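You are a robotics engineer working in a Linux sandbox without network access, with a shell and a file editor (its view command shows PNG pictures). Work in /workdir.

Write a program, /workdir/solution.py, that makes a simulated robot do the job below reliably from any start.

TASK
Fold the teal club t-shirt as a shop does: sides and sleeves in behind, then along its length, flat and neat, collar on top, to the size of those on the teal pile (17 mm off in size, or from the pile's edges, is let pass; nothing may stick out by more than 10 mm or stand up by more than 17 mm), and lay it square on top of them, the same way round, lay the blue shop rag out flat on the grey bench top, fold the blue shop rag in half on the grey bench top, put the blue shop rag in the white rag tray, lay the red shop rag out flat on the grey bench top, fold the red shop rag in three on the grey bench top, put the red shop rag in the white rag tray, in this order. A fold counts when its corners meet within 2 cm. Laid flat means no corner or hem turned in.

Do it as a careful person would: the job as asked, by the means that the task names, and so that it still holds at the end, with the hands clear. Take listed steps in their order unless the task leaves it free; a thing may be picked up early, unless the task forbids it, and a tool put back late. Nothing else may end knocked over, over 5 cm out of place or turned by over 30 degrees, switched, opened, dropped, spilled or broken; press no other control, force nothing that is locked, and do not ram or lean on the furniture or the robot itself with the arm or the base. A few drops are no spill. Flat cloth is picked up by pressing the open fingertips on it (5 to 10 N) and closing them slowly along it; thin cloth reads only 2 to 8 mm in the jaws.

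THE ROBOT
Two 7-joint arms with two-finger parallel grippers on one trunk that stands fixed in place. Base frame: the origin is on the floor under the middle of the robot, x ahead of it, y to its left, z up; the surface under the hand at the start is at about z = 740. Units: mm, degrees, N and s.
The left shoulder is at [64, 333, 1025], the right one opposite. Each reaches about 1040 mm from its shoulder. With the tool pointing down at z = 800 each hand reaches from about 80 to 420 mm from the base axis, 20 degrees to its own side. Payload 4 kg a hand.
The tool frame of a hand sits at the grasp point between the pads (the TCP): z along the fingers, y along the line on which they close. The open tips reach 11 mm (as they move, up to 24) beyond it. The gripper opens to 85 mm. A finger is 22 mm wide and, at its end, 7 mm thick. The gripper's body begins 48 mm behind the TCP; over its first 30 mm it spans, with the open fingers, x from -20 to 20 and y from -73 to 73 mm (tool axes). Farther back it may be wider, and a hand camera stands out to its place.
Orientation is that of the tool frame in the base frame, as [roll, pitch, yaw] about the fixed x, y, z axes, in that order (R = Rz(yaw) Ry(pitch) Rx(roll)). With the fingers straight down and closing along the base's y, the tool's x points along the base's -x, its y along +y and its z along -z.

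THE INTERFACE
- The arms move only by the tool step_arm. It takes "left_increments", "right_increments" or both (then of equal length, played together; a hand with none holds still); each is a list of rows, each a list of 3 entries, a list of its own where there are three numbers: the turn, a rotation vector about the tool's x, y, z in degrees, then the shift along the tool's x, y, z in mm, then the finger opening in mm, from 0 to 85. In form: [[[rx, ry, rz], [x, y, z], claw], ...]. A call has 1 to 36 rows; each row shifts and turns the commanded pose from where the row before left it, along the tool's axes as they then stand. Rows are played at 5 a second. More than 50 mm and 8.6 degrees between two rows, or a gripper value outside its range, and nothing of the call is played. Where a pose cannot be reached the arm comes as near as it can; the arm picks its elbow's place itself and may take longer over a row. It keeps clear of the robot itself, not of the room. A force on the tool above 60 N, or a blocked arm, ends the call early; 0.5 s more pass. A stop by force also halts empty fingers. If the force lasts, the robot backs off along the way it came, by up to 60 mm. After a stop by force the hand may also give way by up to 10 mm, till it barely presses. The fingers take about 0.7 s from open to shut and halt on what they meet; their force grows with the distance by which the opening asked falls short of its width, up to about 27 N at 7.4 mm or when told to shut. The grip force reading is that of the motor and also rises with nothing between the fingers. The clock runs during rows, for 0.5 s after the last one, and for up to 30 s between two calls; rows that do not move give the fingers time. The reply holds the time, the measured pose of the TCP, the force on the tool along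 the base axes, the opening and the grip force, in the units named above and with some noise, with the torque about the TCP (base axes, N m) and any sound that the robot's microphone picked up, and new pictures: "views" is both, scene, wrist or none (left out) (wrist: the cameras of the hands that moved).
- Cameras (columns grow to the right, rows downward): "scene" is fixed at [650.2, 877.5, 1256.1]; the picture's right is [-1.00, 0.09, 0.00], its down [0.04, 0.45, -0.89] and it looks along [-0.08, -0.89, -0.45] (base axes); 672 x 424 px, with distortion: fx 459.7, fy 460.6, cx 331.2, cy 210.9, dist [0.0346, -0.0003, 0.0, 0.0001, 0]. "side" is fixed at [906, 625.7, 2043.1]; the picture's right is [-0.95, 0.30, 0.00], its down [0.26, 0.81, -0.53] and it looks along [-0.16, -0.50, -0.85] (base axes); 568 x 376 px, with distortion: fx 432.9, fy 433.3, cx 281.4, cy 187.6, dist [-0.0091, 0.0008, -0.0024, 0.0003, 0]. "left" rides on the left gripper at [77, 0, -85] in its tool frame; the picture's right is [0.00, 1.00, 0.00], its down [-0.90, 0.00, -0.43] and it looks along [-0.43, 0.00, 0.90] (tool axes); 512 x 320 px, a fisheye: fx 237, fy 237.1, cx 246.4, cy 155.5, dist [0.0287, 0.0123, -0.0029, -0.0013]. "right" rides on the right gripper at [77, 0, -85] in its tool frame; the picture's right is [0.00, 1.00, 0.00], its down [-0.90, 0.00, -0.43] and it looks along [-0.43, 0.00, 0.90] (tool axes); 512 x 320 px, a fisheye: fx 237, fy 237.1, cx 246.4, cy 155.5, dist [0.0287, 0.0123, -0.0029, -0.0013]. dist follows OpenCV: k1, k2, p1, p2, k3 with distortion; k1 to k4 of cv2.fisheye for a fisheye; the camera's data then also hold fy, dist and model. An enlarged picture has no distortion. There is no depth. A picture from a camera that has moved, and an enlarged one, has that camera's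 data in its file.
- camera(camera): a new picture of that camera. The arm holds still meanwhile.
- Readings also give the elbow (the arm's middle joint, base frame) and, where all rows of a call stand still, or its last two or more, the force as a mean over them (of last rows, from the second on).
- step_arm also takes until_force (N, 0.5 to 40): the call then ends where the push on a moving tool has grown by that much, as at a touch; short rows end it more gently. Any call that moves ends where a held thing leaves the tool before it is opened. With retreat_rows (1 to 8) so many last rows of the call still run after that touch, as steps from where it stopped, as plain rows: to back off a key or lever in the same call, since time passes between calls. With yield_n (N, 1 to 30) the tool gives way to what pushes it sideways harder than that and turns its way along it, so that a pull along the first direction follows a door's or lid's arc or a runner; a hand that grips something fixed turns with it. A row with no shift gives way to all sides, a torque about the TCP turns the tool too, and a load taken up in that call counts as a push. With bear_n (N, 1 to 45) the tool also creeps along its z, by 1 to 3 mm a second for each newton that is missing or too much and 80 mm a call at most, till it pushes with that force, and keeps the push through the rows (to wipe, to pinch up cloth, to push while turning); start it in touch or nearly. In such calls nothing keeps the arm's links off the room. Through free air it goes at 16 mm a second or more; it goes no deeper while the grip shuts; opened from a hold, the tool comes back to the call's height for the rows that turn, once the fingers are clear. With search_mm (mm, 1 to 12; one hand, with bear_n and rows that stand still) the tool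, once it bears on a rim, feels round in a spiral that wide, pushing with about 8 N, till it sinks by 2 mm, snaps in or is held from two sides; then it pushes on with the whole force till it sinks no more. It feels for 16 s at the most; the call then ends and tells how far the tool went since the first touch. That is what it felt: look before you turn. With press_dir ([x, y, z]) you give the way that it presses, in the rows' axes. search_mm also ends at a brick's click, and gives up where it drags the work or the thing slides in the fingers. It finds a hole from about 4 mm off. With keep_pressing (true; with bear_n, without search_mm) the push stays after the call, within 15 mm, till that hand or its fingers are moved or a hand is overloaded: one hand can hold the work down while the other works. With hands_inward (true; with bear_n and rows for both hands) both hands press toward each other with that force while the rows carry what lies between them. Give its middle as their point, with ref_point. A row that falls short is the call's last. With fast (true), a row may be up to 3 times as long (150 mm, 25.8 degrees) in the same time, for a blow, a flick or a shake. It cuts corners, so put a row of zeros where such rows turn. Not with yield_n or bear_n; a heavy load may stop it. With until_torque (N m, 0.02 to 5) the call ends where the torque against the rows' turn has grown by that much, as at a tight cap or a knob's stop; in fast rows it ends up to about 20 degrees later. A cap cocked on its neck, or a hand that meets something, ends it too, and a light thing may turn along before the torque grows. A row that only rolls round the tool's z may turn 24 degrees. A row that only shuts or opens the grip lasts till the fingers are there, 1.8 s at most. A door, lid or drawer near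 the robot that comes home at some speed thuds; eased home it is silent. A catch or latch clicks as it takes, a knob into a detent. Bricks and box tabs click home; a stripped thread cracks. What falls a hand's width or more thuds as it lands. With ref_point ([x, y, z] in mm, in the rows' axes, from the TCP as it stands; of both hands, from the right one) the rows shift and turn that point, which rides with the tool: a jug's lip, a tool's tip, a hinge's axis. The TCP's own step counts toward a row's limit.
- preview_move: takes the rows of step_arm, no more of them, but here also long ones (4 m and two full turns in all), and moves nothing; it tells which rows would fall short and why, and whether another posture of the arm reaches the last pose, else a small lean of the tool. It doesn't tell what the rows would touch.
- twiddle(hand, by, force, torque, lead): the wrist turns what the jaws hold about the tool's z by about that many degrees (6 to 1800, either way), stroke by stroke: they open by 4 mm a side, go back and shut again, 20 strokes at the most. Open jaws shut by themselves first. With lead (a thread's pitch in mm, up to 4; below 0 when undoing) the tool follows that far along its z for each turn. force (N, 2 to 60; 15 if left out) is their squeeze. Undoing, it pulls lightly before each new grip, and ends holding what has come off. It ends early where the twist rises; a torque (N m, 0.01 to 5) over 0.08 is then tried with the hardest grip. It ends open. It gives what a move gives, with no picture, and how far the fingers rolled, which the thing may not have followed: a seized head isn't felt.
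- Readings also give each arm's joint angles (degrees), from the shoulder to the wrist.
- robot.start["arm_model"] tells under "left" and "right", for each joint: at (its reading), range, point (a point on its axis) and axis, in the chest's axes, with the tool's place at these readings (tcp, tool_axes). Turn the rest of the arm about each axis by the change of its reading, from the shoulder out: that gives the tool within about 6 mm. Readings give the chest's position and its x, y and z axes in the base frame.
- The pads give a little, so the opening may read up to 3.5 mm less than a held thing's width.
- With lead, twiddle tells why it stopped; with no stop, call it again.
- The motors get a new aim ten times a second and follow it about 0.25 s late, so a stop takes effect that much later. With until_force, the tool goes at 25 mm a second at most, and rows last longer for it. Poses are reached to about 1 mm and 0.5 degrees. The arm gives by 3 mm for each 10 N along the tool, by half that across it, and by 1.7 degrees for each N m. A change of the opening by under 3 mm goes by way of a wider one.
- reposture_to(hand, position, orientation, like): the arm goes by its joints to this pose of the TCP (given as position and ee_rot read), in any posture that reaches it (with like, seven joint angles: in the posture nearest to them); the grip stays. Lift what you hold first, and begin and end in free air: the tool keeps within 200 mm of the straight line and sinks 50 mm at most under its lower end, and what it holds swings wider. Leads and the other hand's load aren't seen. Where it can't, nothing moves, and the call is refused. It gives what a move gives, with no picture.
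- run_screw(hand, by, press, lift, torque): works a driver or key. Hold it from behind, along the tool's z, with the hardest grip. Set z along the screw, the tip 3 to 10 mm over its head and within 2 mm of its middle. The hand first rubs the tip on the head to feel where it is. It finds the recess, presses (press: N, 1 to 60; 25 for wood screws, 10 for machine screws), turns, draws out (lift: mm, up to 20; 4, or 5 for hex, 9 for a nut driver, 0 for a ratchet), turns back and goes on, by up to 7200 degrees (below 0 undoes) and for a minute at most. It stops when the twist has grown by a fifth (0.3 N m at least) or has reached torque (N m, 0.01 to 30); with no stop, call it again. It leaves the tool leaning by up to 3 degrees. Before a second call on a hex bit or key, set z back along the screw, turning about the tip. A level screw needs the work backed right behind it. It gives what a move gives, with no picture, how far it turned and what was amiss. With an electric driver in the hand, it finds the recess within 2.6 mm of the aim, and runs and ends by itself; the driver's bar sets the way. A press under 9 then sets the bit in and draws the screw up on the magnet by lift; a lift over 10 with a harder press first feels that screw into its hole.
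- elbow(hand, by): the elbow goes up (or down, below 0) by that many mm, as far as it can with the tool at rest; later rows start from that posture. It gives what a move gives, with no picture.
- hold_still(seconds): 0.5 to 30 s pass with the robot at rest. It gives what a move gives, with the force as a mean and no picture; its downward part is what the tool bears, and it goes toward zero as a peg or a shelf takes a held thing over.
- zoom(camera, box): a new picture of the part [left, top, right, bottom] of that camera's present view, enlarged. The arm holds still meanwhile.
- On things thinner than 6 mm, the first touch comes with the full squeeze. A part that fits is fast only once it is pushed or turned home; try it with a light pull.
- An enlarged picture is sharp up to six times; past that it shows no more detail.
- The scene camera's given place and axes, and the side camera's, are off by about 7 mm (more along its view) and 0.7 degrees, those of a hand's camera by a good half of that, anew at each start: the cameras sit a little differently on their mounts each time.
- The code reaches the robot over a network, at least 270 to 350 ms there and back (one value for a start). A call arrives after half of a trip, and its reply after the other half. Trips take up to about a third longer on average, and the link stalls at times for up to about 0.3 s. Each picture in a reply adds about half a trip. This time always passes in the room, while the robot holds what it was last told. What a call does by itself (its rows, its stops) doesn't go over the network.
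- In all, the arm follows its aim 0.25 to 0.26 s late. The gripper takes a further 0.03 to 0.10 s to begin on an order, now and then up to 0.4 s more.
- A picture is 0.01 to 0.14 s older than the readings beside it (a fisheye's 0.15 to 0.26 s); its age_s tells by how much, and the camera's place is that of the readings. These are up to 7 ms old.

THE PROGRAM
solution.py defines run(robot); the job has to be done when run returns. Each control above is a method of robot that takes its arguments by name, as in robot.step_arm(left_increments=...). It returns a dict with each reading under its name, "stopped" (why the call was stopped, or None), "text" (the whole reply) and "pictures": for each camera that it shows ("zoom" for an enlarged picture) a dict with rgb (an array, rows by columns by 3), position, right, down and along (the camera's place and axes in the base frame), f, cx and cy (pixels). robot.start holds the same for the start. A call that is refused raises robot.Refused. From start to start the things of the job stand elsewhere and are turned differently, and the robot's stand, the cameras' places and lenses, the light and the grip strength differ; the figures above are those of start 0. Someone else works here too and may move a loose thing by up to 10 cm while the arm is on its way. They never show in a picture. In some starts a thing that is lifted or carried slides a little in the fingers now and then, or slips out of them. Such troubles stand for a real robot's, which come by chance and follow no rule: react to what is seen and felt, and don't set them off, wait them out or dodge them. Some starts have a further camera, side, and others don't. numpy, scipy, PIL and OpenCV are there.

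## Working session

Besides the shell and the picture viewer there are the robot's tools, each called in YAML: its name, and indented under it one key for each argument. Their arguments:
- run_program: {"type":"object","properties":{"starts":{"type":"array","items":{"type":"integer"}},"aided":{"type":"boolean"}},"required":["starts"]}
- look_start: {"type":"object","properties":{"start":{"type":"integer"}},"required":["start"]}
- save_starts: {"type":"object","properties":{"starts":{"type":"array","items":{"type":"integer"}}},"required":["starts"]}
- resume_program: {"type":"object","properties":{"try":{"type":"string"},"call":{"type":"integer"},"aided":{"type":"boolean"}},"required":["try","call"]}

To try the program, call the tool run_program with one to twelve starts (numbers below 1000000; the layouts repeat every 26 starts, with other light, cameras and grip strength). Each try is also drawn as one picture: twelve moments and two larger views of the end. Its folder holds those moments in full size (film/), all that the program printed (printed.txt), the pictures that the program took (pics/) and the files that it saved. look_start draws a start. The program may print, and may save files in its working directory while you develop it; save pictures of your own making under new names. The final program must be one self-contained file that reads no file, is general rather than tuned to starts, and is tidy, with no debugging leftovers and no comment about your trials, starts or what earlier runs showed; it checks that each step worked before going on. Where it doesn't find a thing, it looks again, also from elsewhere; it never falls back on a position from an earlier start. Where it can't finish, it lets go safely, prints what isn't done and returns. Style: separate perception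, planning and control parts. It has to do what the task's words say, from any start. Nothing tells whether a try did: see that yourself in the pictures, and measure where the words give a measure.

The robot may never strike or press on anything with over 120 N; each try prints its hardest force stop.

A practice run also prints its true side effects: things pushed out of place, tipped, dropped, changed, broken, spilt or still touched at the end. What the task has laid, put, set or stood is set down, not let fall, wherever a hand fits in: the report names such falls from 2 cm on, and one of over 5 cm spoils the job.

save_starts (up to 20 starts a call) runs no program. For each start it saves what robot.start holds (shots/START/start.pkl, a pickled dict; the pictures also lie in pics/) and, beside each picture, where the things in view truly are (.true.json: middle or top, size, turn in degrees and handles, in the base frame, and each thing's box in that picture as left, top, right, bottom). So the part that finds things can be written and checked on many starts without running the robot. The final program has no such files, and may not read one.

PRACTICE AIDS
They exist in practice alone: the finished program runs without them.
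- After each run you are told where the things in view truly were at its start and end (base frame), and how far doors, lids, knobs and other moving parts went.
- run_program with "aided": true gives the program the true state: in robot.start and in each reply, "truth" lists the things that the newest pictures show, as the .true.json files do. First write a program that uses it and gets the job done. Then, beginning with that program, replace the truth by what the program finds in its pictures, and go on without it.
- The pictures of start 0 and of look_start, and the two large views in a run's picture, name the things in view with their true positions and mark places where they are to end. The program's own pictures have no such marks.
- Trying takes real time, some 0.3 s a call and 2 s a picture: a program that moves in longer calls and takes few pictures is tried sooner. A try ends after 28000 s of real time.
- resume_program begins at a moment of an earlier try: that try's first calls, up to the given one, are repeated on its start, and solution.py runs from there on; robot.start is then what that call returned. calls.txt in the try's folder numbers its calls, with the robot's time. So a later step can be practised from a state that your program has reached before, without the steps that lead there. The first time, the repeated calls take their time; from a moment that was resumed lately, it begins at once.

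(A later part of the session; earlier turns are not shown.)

```bash
cd /workdir; cat src/j_moves.py src/k_job.py
```

```text
# ======================================================================================
# The job
# ======================================================================================

def outline_points(polygon, step=40.0):
    """Points along a polygon's sides."""
    return np.concatenate([np.linspace(a, b, 1 + int(length(b - a) / step), endpoint=False)
                           for a, b in zip(polygon, np.roll(polygon, -1, 0))])


def cover_points(polygon):
    """Points along a polygon's sides, and a few within."""
    rim = outline_points(polygon)
    return np.concatenate([rim, (rim[::3] + rim.mean(0)) / 2])


def within_reach(place):
    return np.clip(place, (270, -420), (790, 560))


class Worker:
    """The moves that the job is made of. Each returns where the cloth should then lie."""

    def __init__(self, robot):
        self.room = Room()
        self.body = Body(robot, self.room)
        self.eyes = Eyes(self.body)
        self.fingers = Fingers(self.body)

    def holds(self, move):
        if move.finger_gap(self.room) < 4:
            return None
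        return plan_holds(self.body.arms, self.body.resting(), self.room, move.grips, move.stops)

    def cost(self, moves):
        """What the first of these moves that the arms allow would cost them; infinite if there is none."""
        return next((holds[0].cost + 60 * rank for rank, holds in enumerate(map(self.holds, moves)) if holds), math.inf)

    def take(self, name, moves):
        """Pinches the cloth for the first of these moves that the arms allow."""
        for move in moves:
            holds = self.holds(move)
            if holds:
                hook('plan', name, move.grips, holds, move.stops)
                with contextlib.suppress(NoWay):
                    self.fingers.pinch(holds)
                    return holds, move
        raise NoWay(f"the hands cannot {name}")

    def move(self, name, moves):
        holds, move = self.take(name, moves)
        self.fingers.carry(holds, move.spanning(self.fingers.span()) if move.slack else move.stops, first=True)
        self.fingers.let_go(holds, move)
        return move.result

    def smooth(self, tip, outward):
        """Strokes a corner of a cloth outward."""
        grip = Grip(tip - 9 * outward, outward, 62, 0, play=20)
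        holds = self.holds(Move([grip], [Stop(grip.spot, BENCH + 50)], outward, 0))
        if holds:
            hook('plan', 'iron', [grip], holds, holds[0].stops)
            self.fingers.smooth(holds[0], [(-31, opening) for opening in range(8, 63, 6)])

    def pat(self, spots, floor):
        """Pats a cloth flat at these spots."""
        stops = [Stop(spot, floor + height) for spot in spots for height in (47, V['plow'], V['plow'], 47)]
        holds = self.holds(Move([Grip(spots[0], (0, 1), 2, 0, play=60, floor=floor + 45)], stops, (0, 1), 0))
        if holds:
            hook('plan', 'pat', [holds[0].grip], holds, stops)
            self.fingers.pat(holds[0], stops)

    def draw_out(self, cloth, shape, grips, hang, home, bearings):
        """Lifts a cloth by the first of these grips that a hand can take, and lays it down drawn out long."""
        footprint = cover_points(np.array([(0, 30), (0, -30), (-hang / 2, -110), (-hang, -80), (-hang, 80), (-hang / 2, 110)]))

        def bother(places, bearing):
            return 0.3 * np.linalg.norm(places - direction(bearing) * hang / 2 - home, axis=1)

        def moves():
            placings = list(itertools.islice(self.room.placings(cloth, footprint, bearings, bother), 8))
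            for some in (placings[:4], placings[4:]):
                for grip, (end, bearing, _) in itertools.product(grips, some):
                    above = within_reach(end - direction(bearing) * (hang + V['drag1']))
                    stops = hang_stops([grip], shape.centre, hang + grip.floor - BENCH, above[None], 0)
                    stops += lay_stops(end[None], bearing, length(end - above), 0)
                    yield Move([grip], stops, direction(bearing), 20, result=(end + rotated(footprint, bearing), end))

        return self.move(f"draw the {CLOTHS[cloth]} out", moves())

    def lay_out(self, cloth, shape, grips, footprint, home, lead=None, wanted=None, targets=None, span=None, unroll=False, most=None):
        """Lifts a cloth by two grips, draws it taut and lays it down with the grips ahead.

        The footprint is the cloth as it should lie behind the grips. lead is the way that the cloth
        must go, as it lies now, for the right face to come up, and wanted is the best bearing.
        targets, if given, are the only places and bearings to choose from.
        """
        hang, middle = -footprint[:, 0].min(), (footprint.min(0) + footprint.max(0)) / 2
        gap = grips[0].held - grips[1].held
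        line, span, footprint = unit(gap), span or length(gap), cover_points(footprint)

        def turn_for(bearing):
            if lead is None:
                return wrap(bearing - heading(left_of(line)), 180)
            return wrap(bearing - heading(left_of(line) * np.sign(left_of(line) @ lead)))

        def crosses(bearing):
            apart = [rotated(gap, turn)[1] for turn in np.linspace(0, turn_for(bearing), 9)]
            return min(apart) < -115 and max(apart) > 115

        def bother(places, bearing):
            behind = places - direction(bearing) * (hang + 20)
            askew = abs(wrap(bearing, 180)) * 0.8 if wanted is None else abs(wrap(bearing - wanted)) * 1.5
            return (0.3 * np.linalg.norm(places + rotated(middle, bearing) - home, axis=1) + askew
                    + 0.6 * np.linalg.norm(behind - within_reach(behind), axis=1)
                    + 0.6 * np.linalg.norm(places - np.clip(places, (300, -300), (680, 330)), axis=1)
                    + 4 * max(abs(turn_for(bearing)) - 100, 0) + 1000 * crosses(bearing))

        def planned(end, bearing, width):
            turn, way = turn_for(bearing), direction(bearing)
            above = within_reach(end - way * (hang + V['drag2']))
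            apart = np.outer((0.5, -0.5), rotated(line, turn))
            stops = hang_stops(grips, shape.centre, hang + grips[0].floor - BENCH, above + apart * min(span - 8, length(gap) + 30), turn)
            stops += [Stop(above + apart * width, stops[-1].heights, turn)]
            stops += lay_stops(end + apart * width, bearing, length(end - above), turn)
            return Move(grips, stops, [unit(way + side) for side in apart], V['uforth'] if unroll else V['wipe'], unroll, (end, bearing))

        if not self.holds(Move(grips, [Stop([grip.held for grip in grips], PILE_TOP + 60)], line, 0)):
            targets = []
        elif targets is None:
            targets = itertools.islice(self.room.placings(cloth, footprint, range(0, 360, 15), bother), 10)
        holds, move = self.take(f"lay the {CLOTHS[cloth]} out", (
            planned(end, bearing, span) for end, bearing, *_ in targets if abs(turn_for(bearing)) < 135 and not crosses(bearing)))
        end, bearing = move.result
        self.fingers.carry(holds, move.stops[:-3], first=True)
        width = self.fingers.stretch(holds, most or span + 70) - V['slack']
        hook('span', span, width)
        move = planned(end, bearing, width)
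        self.fingers.carry(holds, move.stops[-3:])
        self.fingers.let_go(holds, move)
        return end + rotated(footprint, bearing)


class Work:
    """Takes a cloth through its steps: flat, folded, put away. Where one goes wrong, it starts over.

    Once the robot's clock has passed until, a flawed step is let stand and reported instead.
    """

    GRACE = 200.0

    def __init__(self, worker, cloth, until):
        self.worker, self.eyes, self.room = worker, worker.eyes, worker.room
        self.cloth, self.name, self.until = cloth, CLOTHS[cloth], until
        self.expected, self.held, self.kinds, self.flaws = None, None, [], []

    def late(self, grace=0.0):
        return self.worker.body.clock() > self.until + grace

    def do(self):
        """Tells what is not done."""
        while not self.late(self.GRACE):
            self.flaws = []
            try:
                self.put_away(*self.fold(*self.flatten()))
                return self.flaws
            except Trouble as trouble:
                self.kinds = []
                self.recover(trouble)
        return [f"the {self.name} is not folded and put away"]

    def recover(self, trouble):
        hook('trouble', trouble)
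        self.worker.fingers.put_down()
        self.expected = None
        if isinstance(trouble, Untidy):
            self.attempt(trouble.undo)
        elif isinstance(trouble, NoWay):
            self.attempt(lambda: self.open(self.look()))

    def attempt(self, move, *arguments):
        """Makes a move that may fail without harm."""
        try:
            move(*arguments)
        except Trouble as trouble:
            hook('trouble', trouble)
            self.worker.fingers.put_down()
            self.expected = None
            self.kinds.append("slip")

    def require(self, good, flaw, undo):
        if not good and not self.late():
            raise Untidy(flaw, undo)
        self.flaws += [flaw] * (not good)

    def look(self):
        return self.eyes.look(self.cloth, self.expected)

    def open(self, shape):
        """One move toward having the cloth flat: the first lay with two hands that can be made, else a draw with one."""
        for kind, lay in self.lays(shape):
            with contextlib.suppress(NoWay):
                hook('kind', kind)
                self.expected = self.worker.lay_out(self.cloth, shape, home=self.HOME, **lay)
                self.kinds.append(kind)
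                return
        hook('kind', 'draw')
        self.draw(shape, self.draw_grips(shape) + top_grips(self.room, shape.middle))

    def draw(self, shape, grips):
        self.expected, self.held = self.worker.draw_out(self.cloth, shape, grips, self.HANG, self.HOME + (30, 0), self.BEARINGS)
        self.kinds.append("draw")

    def taking_up(self, shape, spot):
        """The move that undoes a fold by lifting the cloth at a spot."""
        return lambda: (hook('kind', 'undo'), self.draw(shape, top_grips(self.room, spot) + top_grips(self.room, shape.middle)))


def farthest_tips(shape, place, count=4):
    """The outline's tips that lie farthest from a place, well apart from each other."""
    tips = []
    for point in shape.rim[np.argsort(-np.linalg.norm(shape.rim - place, axis=1))]:
        if len(tips) < count and all(length(point - tip) > 70 for tip in tips):
            tips.append(point)
    return tips


def two_ends(shape):
    first = farthest_tips(shape, shape.centre, 1)[0]
    second = farthest_tips(shape, first, 1)[0]
    return farthest_tips(shape, second, 1)[0], second


def third_tip(shape, a, b):
    """The point of the outline that lies farthest from the line through two others."""
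    return shape.rim[np.abs((shape.rim - a) @ left_of(unit(b - a))).argmax()]


def tip_grip(shape, tip, opening=44, **options):
    return Grip.across(tip, shape.outward(tip), opening, opening - 9, play=45, **options)


def top_grips(room, spot):
    """Grips that take the top layer of a cloth, away from its edges."""
    return [Grip(spot, direction(angle), 46, 23, play=45, floor=room.floor_at(spot)) for angle in (0, 90)]


def is_free(shape, lie, point):
    """Whether a point of the pattern's outline shows where it should, clear of the other layer."""
    return lie.clearance(point) > 12 and abs(shape.inside(lie.at(point))) < 28


def as_planned(place, outward, reach):
    """Stands in for Shape.edge where a move is only thought through."""
    return place


def shoulder(across):
    half = np.array(SHIRT_HALF[3:6], float)
    return np.array([np.interp(abs(across), half[:, 1], half[:, 0]), across])


def side_folds(edge, lie, side, crease, outward):
    """The ways to fold one side of the shirt, with its sleeve, in over the line through crease."""
    grips = [Grip.across(edge(lie.spread((down, side * across)), outward, 50), outward, V['sw'], V['sd'], play=25, fuss=fuss)
             for down, across, fuss in ((V['cuff'], 231, 18), (V['hemd'], 157, 60))]
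    goals = [grip.edge - 2 * ((grip.edge - crease) @ outward + more) * outward for grip, more in zip(grips, (V['bulge'], V['bulge'] + V['taper']))]
    return (Move(grips, fold_stops(grips, goals, BENCH + V['sfloor'], lean), -outward, V['swipe'], opening=V['sopen'], rise=V['srise']) for lean in (V['slean'], 12))


def hem_folds(edge, strip):
    """The ways to fold the hem of the strip, whose axis points to the collar, up toward the collar."""
    crease = strip.at(strip.size[0] / 2 - V['L'], 0)
    grips = [Grip.across(edge(strip.at(-strip.size[0] / 2, across), -strip.axis, 30), -strip.axis, V['mw'], V['md'], play=25, slide=V['mslide'])
             for across in (V['hemw'], -V['hemw'])]
    goals = [grip.edge + 2 * ((crease - grip.edge) @ strip.axis - V['hbulge']) * strip.axis for grip in grips]
    return (Move(grips, fold_stops(grips, goals, BENCH + V['hfloor'], lean), strip.axis, V['mwipe']) for lean in (30, 12, 0))


def fold_grips(edge, packet):
    """Grips on the fold that the packet's axis points to."""
    return [Grip.across(edge(packet.at(packet.size[0] / 2, across), packet.axis, 25), packet.axis, V['pw'], V['pd'], play=20, slide=V['pslide'], dip=V['pdip'])
            for across in (V['ps'], -V['ps'])]


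def pile_transfers(edge, packet, pile):
    """The ways to lift the packet by its fold and lay it on the pile, turned over."""
    grips, goal = fold_grips(edge, packet), Box(pile.at(V['pback'], 0), -pile.axis, packet.size)
    for lean in sorted({V['tlean'], V['tlean'] / 2, 0}, reverse=True):
        yield Move(grips, transfer_stops(grips, packet, goal, PILE_TOP + V['pfloor'], 8, True, lean), goal.axis, V['pwipe'], result=goal, opening=30)


class ShirtWork(Work):
    """Lays the shirt flat, face down; folds it; and turns it over onto the pile."""

    HOME = np.array([500.0, 30.0])
    HANG, BEARINGS = 520.0, (90, 270, 75, 105, 255, 285)
    DETOUR = 500.0
    PATS = ((-92, -62), (-92, 62), (-62, 62), (-62, -62), (0, -40), (0, 0), (0, 40), (60, 60), (60, 0), (60, -60))

    def __init__(self, worker, until):
        super().__init__(worker, "teal", until)
        self.lies, self.limit = [], math.inf

    def clear_pile(self):
        """Takes any rag that lies on the pile or against it out of the way."""
        for cloth in ("blue", "red"):
            for _ in range(4):
                shape = self.room.cloths.get(cloth)
                if not shape or self.room.pile.distance(shape.rim).min() < 45:
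                    self.attempt(self.move_aside, cloth)

    def move_aside(self, cloth):
        shape = self.eyes.look(cloth)
        grips = [tip_grip(shape, tip) for tip in farthest_tips(shape, self.room.pile.centre) if self.room.pile.distance(tip) > 45]
        if self.room.pile.distance(shape.rim).min() < 45:
            expected, _ = self.worker.draw_out(cloth, shape, grips + top_grips(self.room, shape.middle), 330,
                                               np.array([800.0, self.room.left - 200]), range(0, 360, 30))
            self.eyes.look(cloth, expected)

    def effort(self, lie):
        """What it would cost the arms to fold the shirt from where it lies flat, and to put it away."""
        down, half, total = direction(lie.angle), V['W'] / 2, 0.0
        folds = [side_folds(as_planned, lie, side, lie.at((0, side * half)), side * left_of(down)) for side in (1, -1)]
        for moves in folds + [hem_folds(as_planned, Box(lie.at((SHIRT_LENGTH / 2, 0)), -down, (SHIRT_LENGTH, 2 * half)))]:
            total += self.worker.cost(moves)
            if total == math.inf:
                return total
        packet = Box(lie.at((V['L'] / 2, 0)), down, (V['L'], 2 * half))
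        return total + min(self.worker.cost(pile_transfers(as_planned, packet, self.room.pile)), self.DETOUR)

    def good_lies(self):
        """The lies of the flat shirt from which all of the folding can be done; the easiest first."""
        def bother(places, bearing):
            middles, hems = (places + direction(bearing) * SHIRT_LENGTH * share for share in (0.5, 1))
            return 0.3 * np.linalg.norm(middles - self.HOME, axis=1) + np.maximum(hems[:, 0] - 780, 0)

        found, footprint = [], cover_points((SHIRT - (5, 0)) * (1, 1.06))
        for bearings in V['bearings']:
            for origin, angle, cost in itertools.islice(self.room.placings("teal", footprint, bearings, bother), V['nlies']):
                lie = Lie(SHIRT, *origin, angle)
                found.append((cost + self.effort(lie), lie))
            if angle > 45 and sum(cost < self.DETOUR for cost, _ in found) >= 2:
                break
        hook('lies', *['%.0f:%d,%d,%d' % (cost, *lie.origin, lie.angle) for cost, lie in found])
        found.sort(key=lambda entry: entry[0])
        self.limit = found[0][0] + 130
        return [lie for cost, lie in found if cost < self.limit]

    def look(self):
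        """The shirt's shape on the bench; if it is not there, it is first taken off the pile."""
        try:
            return super().look()
        except Lost:
            self.taking_up(self.look_at_pile(), self.room.pile.at(80, -62))()
            return super().look()

    def flatten(self):
        self.clear_pile()
        self.lies, tries = self.lies or self.good_lies(), 0
        while not self.late(self.GRACE):
            shape = self.look()
            flat, creased = shape.shirt_lies
            hook('fit', shape, creased if creased.score > flat.score + 0.035 else flat, flat, creased)
            hook('gaps', shape.inside(flat.spread(SHIRT[[2, 5, 6, 9, 10, 13, 14, 17]])))
            if flat.score > 0.93 and not shape.printed:
                tries += 1 + 5 * self.late()
                if flat.score > 0.95 - 0.005 * max(tries - 2, 0):
                    if self.effort(flat) < self.limit + 60 * tries:
                        return shape, flat
                    self.lies.sort(key=lambda good: length(good.origin - flat.origin) < 50 and abs(wrap(good.angle - flat.angle)) < 15)
            self.attempt(self.open, shape)
        raise Trouble("the t-shirt does not come to lie flat")

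    def square_lays(self, shape, lie):
        """The ways to lay the shirt out by its shoulders or by the corners of its hem."""
        shoulders, hems = [shoulder(V['U']), shoulder(-V['U'])], [SHIRT[9], SHIRT[10]]
        for kind, pair, ahead in (("shoulders", shoulders, -1), ("hem", hems, 1)):
            if all(is_free(shape, lie, p) for p in pair) and lie.over(pair[0]) == lie.over(pair[1]):
                face_up = shape.printed == (lie.over(pair[0]) == lie.over((150, 0)))
                ways = [lie.way(p, (ahead, (0.45 if ahead < 0 else 1) * np.sign(p[1]))) for p in pair]
                edges = [(shape.edge if ahead < 0 else shape.tip)(lie.at(p), way, 35) for p, way in zip(pair, ways)]
                line, bearing = pair[0][0] - 20 * ahead, 90 - 90 * ahead
                yield kind, dict(grips=[Grip.across(edge, way, V['lw'], V['ld']) for edge, way in zip(edges, ways)],
                                 footprint=(SHIRT * (1, 1.08) - (line, 0)) * ahead,
                                 wanted=bearing + (self.lies[0].angle if self.lies else 0),
                                 lead=lie.way(pair[0], (ahead, 0)) * (-1 if face_up else 1), span=2 * pair[0][1] - 20,
                                 targets=[(good.at((line, 0)), good.angle + bearing) for good in self.lies])

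    def lays(self, shape):
        """The ways to lay the shirt out with two hands, as kinds and arguments of lay_out; the best first."""
        kinds, (flat, creased) = self.kinds, shape.shirt_lies
        lie = creased if creased.score > flat.score + 0.035 else flat
        misled = shape.area < 100000 and len(kinds) > 1 and set(kinds[-2:]) <= {"shoulders", "hem"}
        if lie.score > 0.84 and not misled:
            square = sorted(self.square_lays(shape, lie), key=lambda entry: kinds[-1:] == [entry[0]])
            yield from (entry for entry in square if kinds[-2:] != [entry[0]] * 2)
            yield from ((kind, dict(lay, targets=None)) for kind, lay in square if kinds[-2:] != [kind] * 2)
        ends, drawn = two_ends(shape), kinds[-1:] == ["draw"]
        third = third_tip(shape, *ends)
        if drawn and (length(ends[0] - ends[1]) > 465 or kinds[-2:] == ["draw"] * 2):
            yield "ends", dict(grips=[tip_grip(shape, tip, V['ew']) for tip in ends], most=580,
                               footprint=np.array([(0.0, 265), (0, -265), (-300, -150), (-300, 150)]))
        if not drawn and shape.area > 60000 and kinds[-2:] != ["third"] * 2:
            for end in sorted(ends, key=lambda end: -length(end - third)):
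                yield "third", dict(grips=[tip_grip(shape, tip, V['ew']) for tip in (third, end)], most=560,
                                    footprint=np.array([(0.0, 230), (0, -230), (-390, -160), (-390, 160)]))

    def draw_grips(self, shape):
        """Grips for drawing the shirt out: its tips, and now and then a place farther in, which frees what is caught."""
        drawn = self.kinds[-1:] == ["draw"]
        tips = farthest_tips(shape, self.held if drawn else shape.centre)
        inward = tips[0] + 90 * unit(shape.middle - tips[0])
        if not drawn and shape.area > 60000:
            tips.insert(0, third_tip(shape, *two_ends(shape)))
        stuck = self.kinds.count("draw") % 3 == 2 and len(self.kinds) > 4 and shape.inside(inward) > 20
        return top_grips(self.room, inward) * bool(stuck) + [tip_grip(shape, tip, V['dw'], least=0.6) for tip in tips]

    def fold(self, shape, lie):
        """Folds the flat shirt; gives its shape and its box, whose axis points away from the collar."""
        worker, out = self.worker, left_of(direction(lie.angle))
        worker.move("fold the first side", side_folds(shape.edge, lie, 1, lie.at((0, V['W'] / 2)), out))
        shape = self.eyes.look("teal")
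        crease = np.array([shape.edge(lie.at((down, V['W'] / 2 - 10)), out, 50) for down in np.linspace(70, 400, 12)])
        hook('crease', (crease - lie.origin) @ out)
        down = rotated(unit(crease[6:10].mean(0) - crease[:4].mean(0)), math.degrees(V['taper'] / 280))
        moved = shape.refit(SHIRT, [*lie.origin, lie.angle, heading(out), V['W'] / 2])
        hook('fit', shape, moved, lie, moved)
        if moved.score > 0.92 and abs(wrap(moved.angle - lie.angle)) < 15:
            hook('moved', (moved.origin - lie.origin) @ out, moved.angle - lie.angle)
            lie = moved
        worker.move("fold the second side", side_folds(shape.edge, lie, -1, crease[:5].mean(0) - left_of(down) * V['W2'], -left_of(down)))
        shape = self.eyes.look("teal", z=BENCH + 6)
        strip = shape.box(-down)
        hook('box', strip, strip.overhang(shape.rim))
        self.require(170 < strip.size[1] < 200 and strip.overhang(shape.rim)[1] < 16 and strip.size[0] > 400,
                     "the t-shirt's sides are not folded neatly", self.taking_up(shape, strip.at(strip.size[0] / 2 - 130, 0)))
        strip = strip.reaching(shape.rim)
        worker.move("fold the hem up", hem_folds(shape.edge, strip))
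        return self.look_at_packet(Box(strip.at((strip.size[0] - V['L']) / 2, 0), -strip.axis, (V['L'], V['W'])))

    def look_at_packet(self, expected):
        """The packet's shape and its box, whose axis points to its fold."""
        shape = self.eyes.look("teal", expected.outline(), z=BENCH + 10)
        box = shape.box(-expected.axis).reaching(shape.rim)
        hook('box', box, box.overhang(shape.rim))
        self.require(207 < box.size[0] < 238 and 173 < box.size[1] < 202 and box.overhang(shape.rim).max() < 14,
                     "the t-shirt is not folded neatly to size", self.taking_up(shape, box.at(30, 0)))
        return shape, Box(box.centre, -box.axis, box.size)

    def turns(self, shape, packet):
        """Moves that put the packet down elsewhere on the bench; first those to where it can go on the pile from."""
        grips, pile = fold_grips(shape.edge, packet), self.room.pile

        def bother(places, bearing):
            return (0.4 * np.linalg.norm(places - self.HOME, axis=1) + abs(wrap(bearing - heading(pile.axis)))
                    + 3 * max(abs(wrap(bearing - heading(packet.axis))) - 90, 0))

        footprint = cover_points(Box((0, 0), (1, 0), packet.size + 60).outline())
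        goals = [Box(place, direction(bearing), packet.size) for place, bearing, _ in
                 itertools.islice(self.room.placings("teal", footprint, range(0, 360, 15), bother), 8)]
        handy = (goal for goal in goals if self.worker.cost(pile_transfers(as_planned, goal, pile)) < math.inf)
        for goal in itertools.chain(handy, goals):
            yield Move(grips, transfer_stops(grips, packet, goal, BENCH + 4, 8), goal.axis, 20, result=goal, opening=30)

    def put_away(self, shape, packet):
        pile = self.eyes.pile()
        for _ in range(3):
            if self.worker.cost(pile_transfers(shape.edge, packet, pile)) < math.inf:
                break
            shape, packet = self.look_at_packet(self.worker.move("turn the t-shirt", self.turns(shape, packet)))
        self.worker.move("put the t-shirt on the pile", pile_transfers(shape.edge, packet, pile))
        self.worker.pat([pile.at(*spot) for spot in self.PATS], PILE_TOP + 3)
        shape = self.look_at_pile()
        self.require(shape.printed and (pile.overhang(shape.rim) < V['pover']).all(),
                     "the t-shirt does not lie square on the pile", self.taking_up(shape, pile.at(80, -62)))
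        del self.room.cloths["teal"]

    def look_at_pile(self):
        pile = self.room.pile
        shape = self.eyes.look("teal", pile.outline(10), z=PILE_TOP + 12, with_pile=True)
        local = pile.local(shape.rim)
        hook('box', Box(pile.at(*(local.max(0) + local.min(0)) / 2), pile.axis, np.ptp(local, axis=0)), local.min(0), local.max(0), pile.centre, heading(pile.axis), pile.size)
        return shape
```

```bash
cd /workdir; cat src/a_head.py src/h_ctl.py; cat tools/t_slide.py tools/t_why.py exp/e24.py exp/e26.py
```

```text
import contextlib
import copy
import functools
import itertools
import math
import time

import cv2
import numpy as np
from scipy import ndimage
from scipy.optimize import least_squares, minimize
from scipy.spatial.transform import Rotation

HANDS = ("left", "right")
OTHER = {"left": "right", "right": "left"}
SIDE = {"left": 1.0, "right": -1.0}
BENCH = 740.0
TRAY_SIZE = (330.0, 200.0)
TRAY_FLOOR = BENCH + 4
TRAY_RIM = BENCH + 28
PILE_SIZE = (217.0, 179.0)
PILE_TOP = BENCH + 40
CLOTHS = {"teal": "teal t-shirt", "blue": "blue rag", "red": "red rag"}


class Trouble(Exception):
    """A step could not be carried out."""


class NoWay(Trouble):
    """The arms cannot make a move; nothing was done."""


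class Lost(Trouble):
    """A thing is nowhere to be seen."""


class Untidy(Trouble):
    """A cloth did not come to lie as it should; undo is the move that takes it up again."""

    def __init__(self, flaw, undo):
        super().__init__(flaw)
        self.undo = undo


def unit(v):
    v = np.asarray(v, float)
    return v / max(np.linalg.norm(v), 1e-9)


def length(v):
    return float(np.linalg.norm(v))


def heading(v):
    return math.degrees(math.atan2(v[1], v[0]))


def direction(degrees):
    return np.array([math.cos(math.radians(degrees)), math.sin(math.radians(degrees))])


def left_of(v):
    return np.array([-v[1], v[0]])


def wrap(degrees, period=360.0):
    return (degrees + period / 2) % period - period / 2



# ======================================================================================
# Control
# ======================================================================================

class Slip(Trouble):
    """The fingers did not get the cloth, or lost it."""


class Miss(Slip):
    """A pinch that has to be exact did not take; the cloth has not been lifted."""


class Body:
    """Moves the arms along poses, after checking the way against the joints and the room."""

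    CALL_ROWS = 36
    CLEAR = BENCH + 150

    def __init__(self, robot, room):
        self.robot, self.room = robot, room
        chest = np.array(robot.start["chest position"], float)
        self.arms = {h: Arm(robot.start["arm_model"][h], chest) for h in HANDS}
        self.reply = dict(robot.start)
        self.opening = {h: min(85.0, self.width(h)) for h in HANDS}

    def resting(self):
        """The balls of each arm at its resting place."""
        return {h: self.arms[h].balls(self.posture(h, self.rest(h))) for h in HANDS}

    def note(self, reply):
        self.reply.update(reply)
        return reply

    def clock(self):
        return float(self.reply["t"])

    def joints(self, hand):
        return np.array(self.reply[hand + "_joint angles"], float)

    def pose(self, hand):
        return self.arms[hand].pose_of(np.array(self.reply[hand + "_position"], float),
                                       self.reply[hand + "_ee_rot"], self.joints(hand))

    def tip(self, hand):
        pose = self.pose(hand)
        return pose[:3] + tool_axes(pose) @ fingertips(self.width(hand))

    def width(self, hand):
        return float(self.reply[hand + "_width"])

    def picture(self, hand):
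        return self.note(self.robot.camera(camera=hand))["pictures"][hand]

    def enlarged(self, hand, box):
        return self.note(self.robot.zoom(camera=hand, box=[int(v) for v in box]))["pictures"]["zoom"]

    def passable(self, ways, twist=360.0):
        """Whether these ways can be gone; an arm that is too near to something may not come nearer."""
        now = {h: self.arms[h].balls(self.joints(h))[None] for h in HANDS}
        balls = dict(now)
        for hand, rows in in_step({h: self.pose(h) for h in ways}, ways, 55).items():
            traced = self.arms[hand].trace(self.joints(hand), rows, twist)
            if traced is None or self.room.arm_gap(traced[1]) < min(0, self.room.arm_gap(now[hand])) - 4:
                return False
            balls[hand] = traced[1]
        return arms_apart(*balls.values()) > min(0, arms_apart(*now.values())) - 4

    def swing_gap(self, steps):
        """The least gap that is left when the arms go by their joints, one after the other, to these postures."""
        joints, gaps = {h: self.joints(h) for h in HANDS}, [0.0]
        for hand, _, posture in steps:
            balls, other = self.arms[hand].sweep(joints[hand], posture), self.arms[OTHER[hand]].balls(joints[OTHER[hand]])
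            gaps += [self.room.arm_gap(balls) - min(0, self.room.arm_gap(balls[0])), balls[:, -1, 2].min() - BENCH - 85,
                     arms_apart(balls, other) - min(0, arms_apart(balls[0], other))]
            joints[hand] = posture
        return min(gaps)

    def swing(self, targets):
        """Brings the arms by their joints to poses and postures, if need be by way of their resting places."""
        rests = {h: (h, self.rest(h), self.posture(h, self.rest(h))) for h in HANDS}
        ends = {h: (h, *targets[h]) for h in HANDS}
        plans = [[rests[h] for h in first] + [ends[h] for h in order]
                 for count in range(3) for first in itertools.permutations(HANDS, count) for order in (HANDS, HANDS[::-1])]
        for steps in plans:
            if self.swing_gap(steps) < -6:
                continue
            try:
                for hand, pose, posture in steps:
                    if np.abs(posture - self.joints(hand)).max() > 3:
                        angles = Rotation.from_matrix(tool_axes(pose)).as_euler("xyz", degrees=True)
                        self.note(self.robot.reposture_to(hand=hand, position=pose[:3].tolist(),
                                                          orientation=angles.tolist(), like=posture.tolist()))
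            except self.robot.Refused:
                continue
            if all(length(self.pose(h)[:3] - targets[h][0][:3]) < 20 for h in HANDS):
                return True
        return False

    def posture(self, hand, pose):
        """Joint angles for a pose that keep the arm clear of the room."""
        arm = self.arms[hand]
        for swivel in (0, 35, -35, 70, -70):
            joints = arm.natural(pose, swivel)
            if joints is not None and self.room.arm_gap(arm.balls(joints)) > 0:
                return joints
        raise NoWay("the arm finds no posture there")

    def play(self, rows, openings=None, **options):
        """Plays rows of poses; openings gives a hand one opening, or one for each row. Tells why it stopped early."""
        count = len(next(iter(rows.values())))
        claws = {h: np.broadcast_to((openings or {}).get(h, self.opening[h]), count) for h in rows}
        for first in range(0, count, self.CALL_ROWS):
            calls = {}
            for h in rows:
                last, steps = self.pose(h) if first == 0 else rows[h][first - 1], []
                for pose, claw in list(zip(rows[h], claws[h]))[first:first + self.CALL_ROWS]:
                    axes = tool_axes(last)
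                    turn = np.degrees(turn_vector(axes.T @ tool_axes(pose)))
                    steps.append([turn.round(3).tolist(), (axes.T @ (pose[:3] - last[:3])).round(3).tolist(),
                                  round(float(claw), 2)])
                    last = pose
                calls[h + "_increments"] = steps
                self.opening[h] = steps[-1][2]
            try:
                stopped = self.note(self.robot.step_arm(**calls, **options))["stopped"]
            except self.robot.Refused as refusal:
                stopped = str(refusal) or "a move was refused"
            if stopped:
                return stopped
        return None

    def follow(self, ways, pace=45.0, openings=None, **options):
        """Goes through the poses on straight lines."""
        return self.play(in_step({h: self.pose(h) for h in ways}, ways, pace), openings, **options)

    def go(self, ways, pace=45.0, openings=None, within=12.0):
        """Follows ways, and checks that their end was reached."""
        stopped = self.follow(ways, pace, openings)
        if stopped or any(length(self.pose(h)[:3] - ways[h][-1][:3]) > within for h in ways):
            raise Trouble(stopped or "an arm fell short")

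    def above(self, hand, pose):
        """A pose over this one, clear of everything on the bench."""
        return pose if pose[2] >= self.CLEAR else self.arms[hand].posed((*pose[:2], self.CLEAR), pose[3], pose[4:])

    def aside(self, hand, poses, by):
        """A hand's pose drawn back toward its resting place and away from the other hand."""
        pose = poses[hand]
        way = self.rest(hand)[:2] - pose[:2]
        return shifted(pose, unit(unit(way) + 0.7 * unit(pose[:2] - poses[OTHER[hand]][:2])) * min(by, length(way) + 40))

    def rest(self, hand, yaw=None):
        """The hand's resting place, turned as nearly to a yaw as is easy."""
        place = (390.0, max(SIDE[hand] * 400.0, self.room.right + 150), 1080.0)
        middle = self.arms[hand].mid_yaw(place)
        return self.arms[hand].posed(place, middle if yaw is None else np.clip(yaw, middle - 90, middle + 90))

    def travel(self, goals, openings, then=None, postures=None, retry=True):
        """Brings the empty hands to goals, in postures from which they can go on through then.

        postures are known to allow that. A hand without a goal goes out of the way.
        """
        goals = {h: goals[h] if h in goals else self.rest(h, self.pose(h)[3]) for h in HANDS}
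        highs = {h: self.above(h, goals[h]) for h in HANDS}
        rises = {h: [self.above(h, self.pose(h))] for h in HANDS}
        steps = len(next(iter(then.values()))) if then else 0
        onward = {h: [goals[h]] + (then or {}).get(h, [goals[h]] * steps) for h in HANDS}
        if self.passable({h: rises[h] + [highs[h]] + onward[h] for h in HANDS}, 100 if retry else 360):
            self.go({h: rises[h] + [highs[h], goals[h]] for h in HANDS}, openings=openings)
            return
        if any(self.pose(h)[2] < self.CLEAR - 5 for h in HANDS):
            self.follow(rises)
            parting = {h: [self.aside(h, {k: self.pose(k) for k in HANDS}, 130)] for h in HANDS}
            if arms_apart(*(self.arms[h].balls(self.joints(h)) for h in HANDS)) < 60 and self.passable(parting):
                self.follow(parting)
        if self.swing_in(goals, highs, postures or {}, openings):
            return
        if not retry:
            raise NoWay("the hands cannot get there")
        self.withdraw()
        self.travel(goals, openings, then, postures, retry=False)

    def swing_in(self, goals, highs, postures, openings):
        """Swings the arms to waiting places and goes on to the goals, with both hands at once or one by one."""
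        for spreads in sorted(itertools.product((0, 130, 260, 390), repeat=2), key=sum):
            targets, balls = {}, {}
            for hand, spread in zip(HANDS, spreads):
                start = goals[hand] if hand in postures else highs[hand]
                known = postures[hand] if hand in postures else self.posture(hand, start)
                wait = self.aside(hand, highs, spread)
                traced = self.arms[hand].trace(known, [*np.linspace(start, highs[hand], 4), *np.linspace(highs[hand], wait, 6)])
                if traced and self.room.arm_gap(traced[1]) > -6:
                    targets[hand], balls[hand] = (wait, traced[0]), traced[1]
            if len(targets) < 2:
                continue
            orders = [[HANDS]] * bool(arms_apart(*balls.values()) > -8)
            orders += [[(a,), (b,)] for a, b in itertools.permutations(HANDS)
                       if min(arms_apart(balls[a], balls[b][-1]), arms_apart(balls[a][0], balls[b]) + 18) > 10]
            if orders and self.swing(targets):
                for hands in orders[0]:
                    self.go({h: [highs[h], goals[h]] for h in hands}, openings=openings)
                return True
        return False

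    def withdraw(self):
        """Raises the elbows and takes the hands to their resting places on straight lines, as far as they can go."""
        for hand in 2 * HANDS:
            if np.abs(self.joints(hand)[[0, 2]]).max() > 100:
                with contextlib.suppress(self.robot.Refused):
                    self.note(self.robot.elbow(hand=hand, by=150))
            pose = self.pose(hand)
            way = {hand: [self.above(hand, pose), self.rest(hand, pose[3])]}
            if length(pose[:3] - way[hand][-1][:3]) > 40 and self.passable(way):
                self.follow(way)


class Fingers:
    """Pinches cloth, carries it and lets it go."""

    EMPTY = 0.6

    def __init__(self, body):
        self.body = body

    @staticmethod
    def ways(holds, stops):
        return {hold.hand: [hold.pose(stop) for stop in stops] for hold in holds}

    def pinch(self, holds):
        """Takes the grips, in postures that allow the stops to come; a hand that gets nothing tries again, wider."""
        body = self.body
        body.travel({hold.hand: hold.pinch for hold in holds}, {hold.hand: hold.grip.opening for hold in holds},
                    {hold.hand: hold.way for hold in holds}, {hold.hand: hold.posture for hold in holds})
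        hook('hover', holds)
        self.shut(holds)
        for wider in (8, 14):
            empty = [hold for hold in holds if body.width(hold.hand) < (hold.grip.least if wider == 8 else self.EMPTY)]
            if empty:
                hook('again', [(hold.hand, body.width(hold.hand)) for hold in empty])
                if not empty[0].grip.retry:
                    raise Miss("the fingers did not get the fold")
                again = {hold.hand: hold.pinch for hold in empty}
                body.follow({h: [shifted(body.pose(h), up=20)] for h in again})
                body.go({h: [shifted(pose, up=up) for up in (12, 12, 12, 0)] for h, pose in again.items()},
                        openings={hold.hand: hold.grip.opening + wider for hold in empty})
                self.shut(empty)
        hook('pinched', holds)
        self.check(holds)

    def shut(self, holds):
        """Presses the open fingertips on the cloth and closes them along it."""
        body, sink = self.body, 5.0
        shares = np.array([1] * 4 + [*np.linspace(1, 0, V['n'] + 1)[1:], 0])
        for _ in range(3):
            rows, openings = {}, {}
            for hold in holds:
                pose, width = body.pose(hold.hand), body.width(hold.hand)
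                slide = hold.grip.slide * width / hold.grip.opening
                rows[hold.hand] = [shifted(pose, (1 - share) * slide + (0.3 * (k % 2), 0), -sink * min(k + 1, 2) / 2)
                                   for k, share in enumerate(shares)]
                openings[hold.hand] = shares * max(width, 0) * (width > 8)
            if not body.play(rows, openings, bear_n=holds[0].grip.press):
                break
            shares, sink = shares[2:], 0.0

    def check(self, holds):
        if any(self.body.width(hold.hand) < self.EMPTY for hold in holds):
            raise Slip("the fingers are empty")

    def carry(self, holds, stops, first=False):
        """Takes the held cloth through stops; where the arms cannot lean as planned at the end, they stay upright."""
        body = self.body
        ways, paces = self.ways(holds, stops), [stop.pace for stop in stops]
        if first:
            ways, paces = {h: [shifted(body.pose(h), up=16)] + way for h, way in ways.items()}, [16] + paces
        try:
            body.go(ways, paces, within=30)
        except Trouble:
            last = stops[-1]
            if not last.lean.any() or any(length(body.tip(hold.hand)[:2] - last.places[hold.index]) > 70 for hold in holds):
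                raise
            hook('upright')
            body.go(self.ways(holds, [Stop(last.places, last.heights, last.turn, over=last.over)]), 15, within=30)
        finally:
            self.check(holds)

    def stretch(self, holds, most):
        """Draws the hands apart till the cloth is taut, and tells how far apart they then are."""
        body = self.body
        a, b = (body.tip(hold.hand)[:2] for hold in holds)
        apart = unit(a - b) * max(most - length(a - b), 10) / 2
        body.follow({hold.hand: [shifted(body.pose(hold.hand), sign * apart)] for hold, sign in zip(holds, (1, -1))},
                    pace=5, until_force=V['taut'])
        self.check(holds)
        return self.span()

    def span(self):
        return length((self.body.tip("left") - self.body.tip("right"))[:2])

    def let_go(self, holds, move):
        hook('laid', holds)
        (self.unroll if move.unroll else self.stroke)(holds, move)
        hook('released', holds)

    def stroke(self, holds, move):
        """Opens the fingers and strokes the edge of the cloth outward as they leave it."""
        body = self.body
        path = [(0, 0)] * 2 + [(move.stroke * k / 3, move.rise * k / 3) for k in (1, 2, 3)] * (move.stroke > 0)
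        path += [(move.stroke, 16), (move.stroke, 56)]
        body.play({hold.hand: [shifted(body.pose(hold.hand), out * way, up) for out, up in path]
                   for hold, way in zip(holds, move.ways)},
                  {hold.hand: max(move.opening, body.width(hold.hand) + 17) for hold in holds})

    def unroll(self, holds, move):
        """Sets the fingers down, draws the cloth back with the inner one till its edge lies flat, and forward again."""
        body = self.body
        rows, openings = {}, {}
        for hold, way in zip(holds, move.ways):
            pose, out = body.pose(hold.hand), rotated(hold.grip.outward, move.stops[-1].turn)
            jaws = unit(tool_axes(pose)[:2, 1])
            jaws *= np.sign(jaws @ out)
            back = -move.back * out
            path = [(np.array([0.3 * (k % 2), 0]), 0) for k in range(3)]
            path += [(back * k / 5, move.opening * k / 5) for k in range(1, 6)]
            path += [(back + (move.stroke * way - back) * k / 5, move.opening) for k in range(6)]
            rows[hold.hand] = [shifted(pose, inner + jaws * opening / 2, -2) for inner, opening in path]
            openings[hold.hand] = np.array([opening for _, opening in path], float)
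        if body.play(rows, openings, bear_n=V['kpress']):
            body.play({h: [body.pose(h)] * 3 for h in rows}, dict.fromkeys(rows, move.opening))
        body.follow({h: [shifted(body.pose(h), up=45)] for h in rows})

    def smooth(self, hold, path):
        """Presses the fingertips along a path: places of the inner finger, outward from the grip's spot, and openings."""
        body, hand, grip, axes = self.body, hold.hand, hold.grip, tool_axes(hold.pinch)
        jaws = unit(axes[:2, 1]) * np.sign(axes[:2, 1] @ grip.outward)

        def pose(inner, opening, height):
            shift = axes @ (fingertips(grip.opening) - fingertips(opening))
            return shifted(hold.pinch, shift[:2] + jaws * (inner + opening / 2), shift[2] + height - Stance.HOVER)

        path = [path[0]] * 3 + [*path, path[-1]]
        body.travel({hand: pose(*path[0], 35)}, {hand: path[0][1]}, {hand: [pose(*path[0], 5)]}, {hand: hold.posture})
        body.go({hand: [pose(*path[0], 5)]})
        body.play({hand: [shifted(pose(*step, 0), (0.3 * (k % 2), 0)) for k, step in enumerate(path)]},
                  {hand: [opening for _, opening in path]}, bear_n=V['ipress'])
        body.follow({hand: [shifted(body.pose(hand), up=45)]})

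    def pat(self, hold, stops):
        """Takes the shut fingers through stops."""
        self.body.travel({hold.hand: hold.pinch}, {hold.hand: 2}, {hold.hand: hold.way}, {hold.hand: hold.posture})
        self.body.go(self.ways([hold], stops), 48)

    def put_down(self):
        """Lowers whatever the hands still hold, over the middle of the bench if they can, and opens them."""
        body, room = self.body, self.body.room
        shut = [h for h in HANDS if body.opening[h] < 1]
        full = [h for h in shut if body.width(h) > self.EMPTY]
        if not shut:
            return
        tips = {h: body.tip(h) for h in shut}
        if full and max(tips[h][2] for h in full) > BENCH + 60:
            middle = np.mean([tips[h][:2] for h in full], axis=0)
            for share in (1, 0.5, 0):
                shift, ways = share * (np.clip(middle, (480, -60), (620, 160)) - middle), {}
                for h, tip in tips.items():
                    place = tip[:2] + shift
                    near = min(box.distance(place) for box in (room.pile, room.tray)) < 50
                    low = (PILE_TOP + 15 if near else BENCH + 20) + 130 * (h not in full)
                    ways[h] = [body.arms[h].posed((*place, z), body.pose(h)[3], point=fingertips()) for z in (tip[2], low)]
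                if body.passable(ways):
                    body.follow(ways)
                    break
        body.play({h: [shifted(body.pose(h), up=up) for up in (0, 0, 15, 45)] for h in shut}, dict.fromkeys(shut, 34))
import sys,os,pickle,numpy as np,time
os.makedirs('/workdir/out/tmp',exist_ok=True);os.chdir('/workdir/out/tmp')
G={};exec(open('/workdir/solution.py').read(),G);globals().update({k:v for k,v in G.items() if k not in('os','D')})
L=pickle.load(open('/workdir/out/layouts.pkl','rb'))
PILES={0:(369,433,-77),1:(505,532,-82),3:(452,399,-98),5:(407,396,-95),7:(379,468,-62),8:(465,477,-90),9:(390,484,-85),11:(406,486,-119),14:(421,488,-90),15:(498,536,-94),16:(464,480,-77),19:(406,483,-107)}
class R:
    class Refused(Exception): pass
def worker(S):
    r=R();r.start=pickle.load(open(f'/workdir/shots/{S}/start.pkl','rb'));J=Worker(r);T=L[S];off=T['grey bench top_top']['top'][1]+10
    p=PILES.get(S,(430,410+off,-90));t=T['white rag tray'];J.room.pile=Box(p[:2],direction(p[2]+90),(217,179));J.room.tray=Box(t['centre'][:2],direction(t['yaw']),(330,200));J.room.right,J.room.left=-628+off,608+off
    return J,t
if __name__=='__main__':
  V.update(eval(sys.argv[1]));n=int(sys.argv[2])
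  for S in map(int,sys.argv[3:] or range(26)):
    J,t=worker(S);W=RagWork(J,'red',n,1e9);t0=time.time();o=[]
    for m in W.ways_to_tray(as_planned,Box(np.array([580.,60]),direction(180 if n==3 else 0),(99 if n==3 else 138,277)),J.room.tray):
        if m.ways[0][0]>0: continue
        h=J.holds(m);o.append('%.0f %s'%(h[0].cost,[x.pose(m.stops[-1])[4:].round().tolist() for x in h]) if h else '- gap %.0f'%m.finger_gap(J.room))
    print(S,t['centre'][:2],t['yaw'],*o,'%.1fs'%(time.time()-t0),sep=' | ')
exec(open('/workdir/tools/t_slide.py').read().split("if __name__")[0])
V.update(eval(sys.argv[1]));J,t=worker(int(sys.argv[2]));W=RagWork(J,'red',3,1e9)
m=[m for m in W.ways_to_tray(as_planned,Box(np.array([580.,60]),direction(180),(99,277)),J.room.tray) if m.ways[0][0]<0][0]
for i,g in enumerate(m.grips):
    h='left' if g.spot[1]>60 else 'right';arm=J.body.arms[h]
    for c,hold,sw in hold_choices(h,arm,J.room,m.grips,i,m.stops)[:2]:
        q=hold.stance.posture(sw);print(h,c,sw,hold.pinch.round(),q is not None)
        if q is None: continue
        q=q[0];last=hold.pinch
        for p in hold.way:
            tr=arm.trace(q,np.linspace(last,p,6));last=p
            if tr is None: print('   unreachable',p.round());break
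            q=tr[0];B=tr[1];rm=J.room;x,y,z=np.moveaxis(B,-1,0);st=(np.maximum(x-185,z-900)-BALL_RADII)
            print('  ',p.round(),q.round(),'gap %.0f'%rm.arm_gap(B),'stand %.0f'%st.min(),st.min(0).argmin())
def main(J,start):
    J.eyes.survey();R=D['R'];b=RagWork(J,'blue',2,1400)
    for w in (ShirtWork(J,850),b,RagWork(J,'red',3,1900,b)): log('VAR',w.cloth);log('DONE',w.do(),R.t)
def worst(J,W,box,order):
    t=D['R'].truth[NAMES[W.cloth]];P=np.array(t['own_corners'],float);C=box.local(P[:,:2])[order]
    if W.layers==2: return np.array([length(C[0]-C[2]),length(C[1]-C[3])])
    sg=-np.sign(C[:2,0].mean());E=np.c_[sg*C[:,0]+45,136-np.abs(C[:,1])];E[2:,0]=90-E[2:,0];return np.linalg.norm(E,axis=1)
def main(J,start):
    k=int(open('/workdir/exp/count').read());open('/workdir/exp/count','w').write(str(k+1))
    S=eval(open('/workdir/exp/spec.txt').read().split('\n')[k]);R=D['R'];print(S);log('SPEC',S)
    survey(J,'s8');RagWork.ways_to_fold=(lambda f:lambda s,sh:(setattr(J,'cost',lambda m:0),f(s,sh))[1])(RagWork.ways_to_fold)
    n=S.pop('n',2);reps=S.pop('reps',3);W=RagWork(J,'blue',n,-1);film=S.pop('film',0);snap=S.pop('snap',0);tray=S.pop('tray',0);V['snap']=S.pop('fsnap',0);seq=S.pop('seq',[{}])
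    V.update(S);V['laid0']=None
    shape=J.eyes.look('blue',np.array([[370,0],[660,0],[660,280],[370,280.]]));P0=np.array(R.truth[NAMES['blue']]['own_corners'],float);b0=shape.box((1,0))
    log('VAR F%d'%n);shape,box=W.fold(shape);L0=Box(b0.centre,box.axis,b0.size).local(P0[:,:2]);order=np.lexsort((L0[:,1]>0,L0[:,0]>0))
    print('fold',worst(J,W,box,order),box.size,R.t)
    for i in range(reps):
        V.update(film=film>i,snap=snap>i);log('VAR T%d.%d'%(n,i));V.update(seq[min(i,len(seq)-1)])
        to=J.room.tray if tray and i==reps-1 else Box(np.array([540.,120]),left_of(direction(10*(-1)**i)),(330,400))
        try: goal=J.move('put',W.ways_to_tray(shape.edge,box,to))
        except Trouble as e: print('TROUBLE',e);log('TROUBLE',e);J.fingers.put_down();return
        shape=J.eyes.look('blue',goal.outline(),z=BENCH+5);box=shape.box(goal.axis);hook('box',box,box.overhang(shape.rim),shape.inside(box.outline()))
        w=worst(J,W,box,order);print('T',i,w,box.size,'off',goal.local(box.centre),'h',R.truth[NAMES['blue']]['top_z']-740,R.t,D['w'][-2:])
        if w.max()>30: return
```

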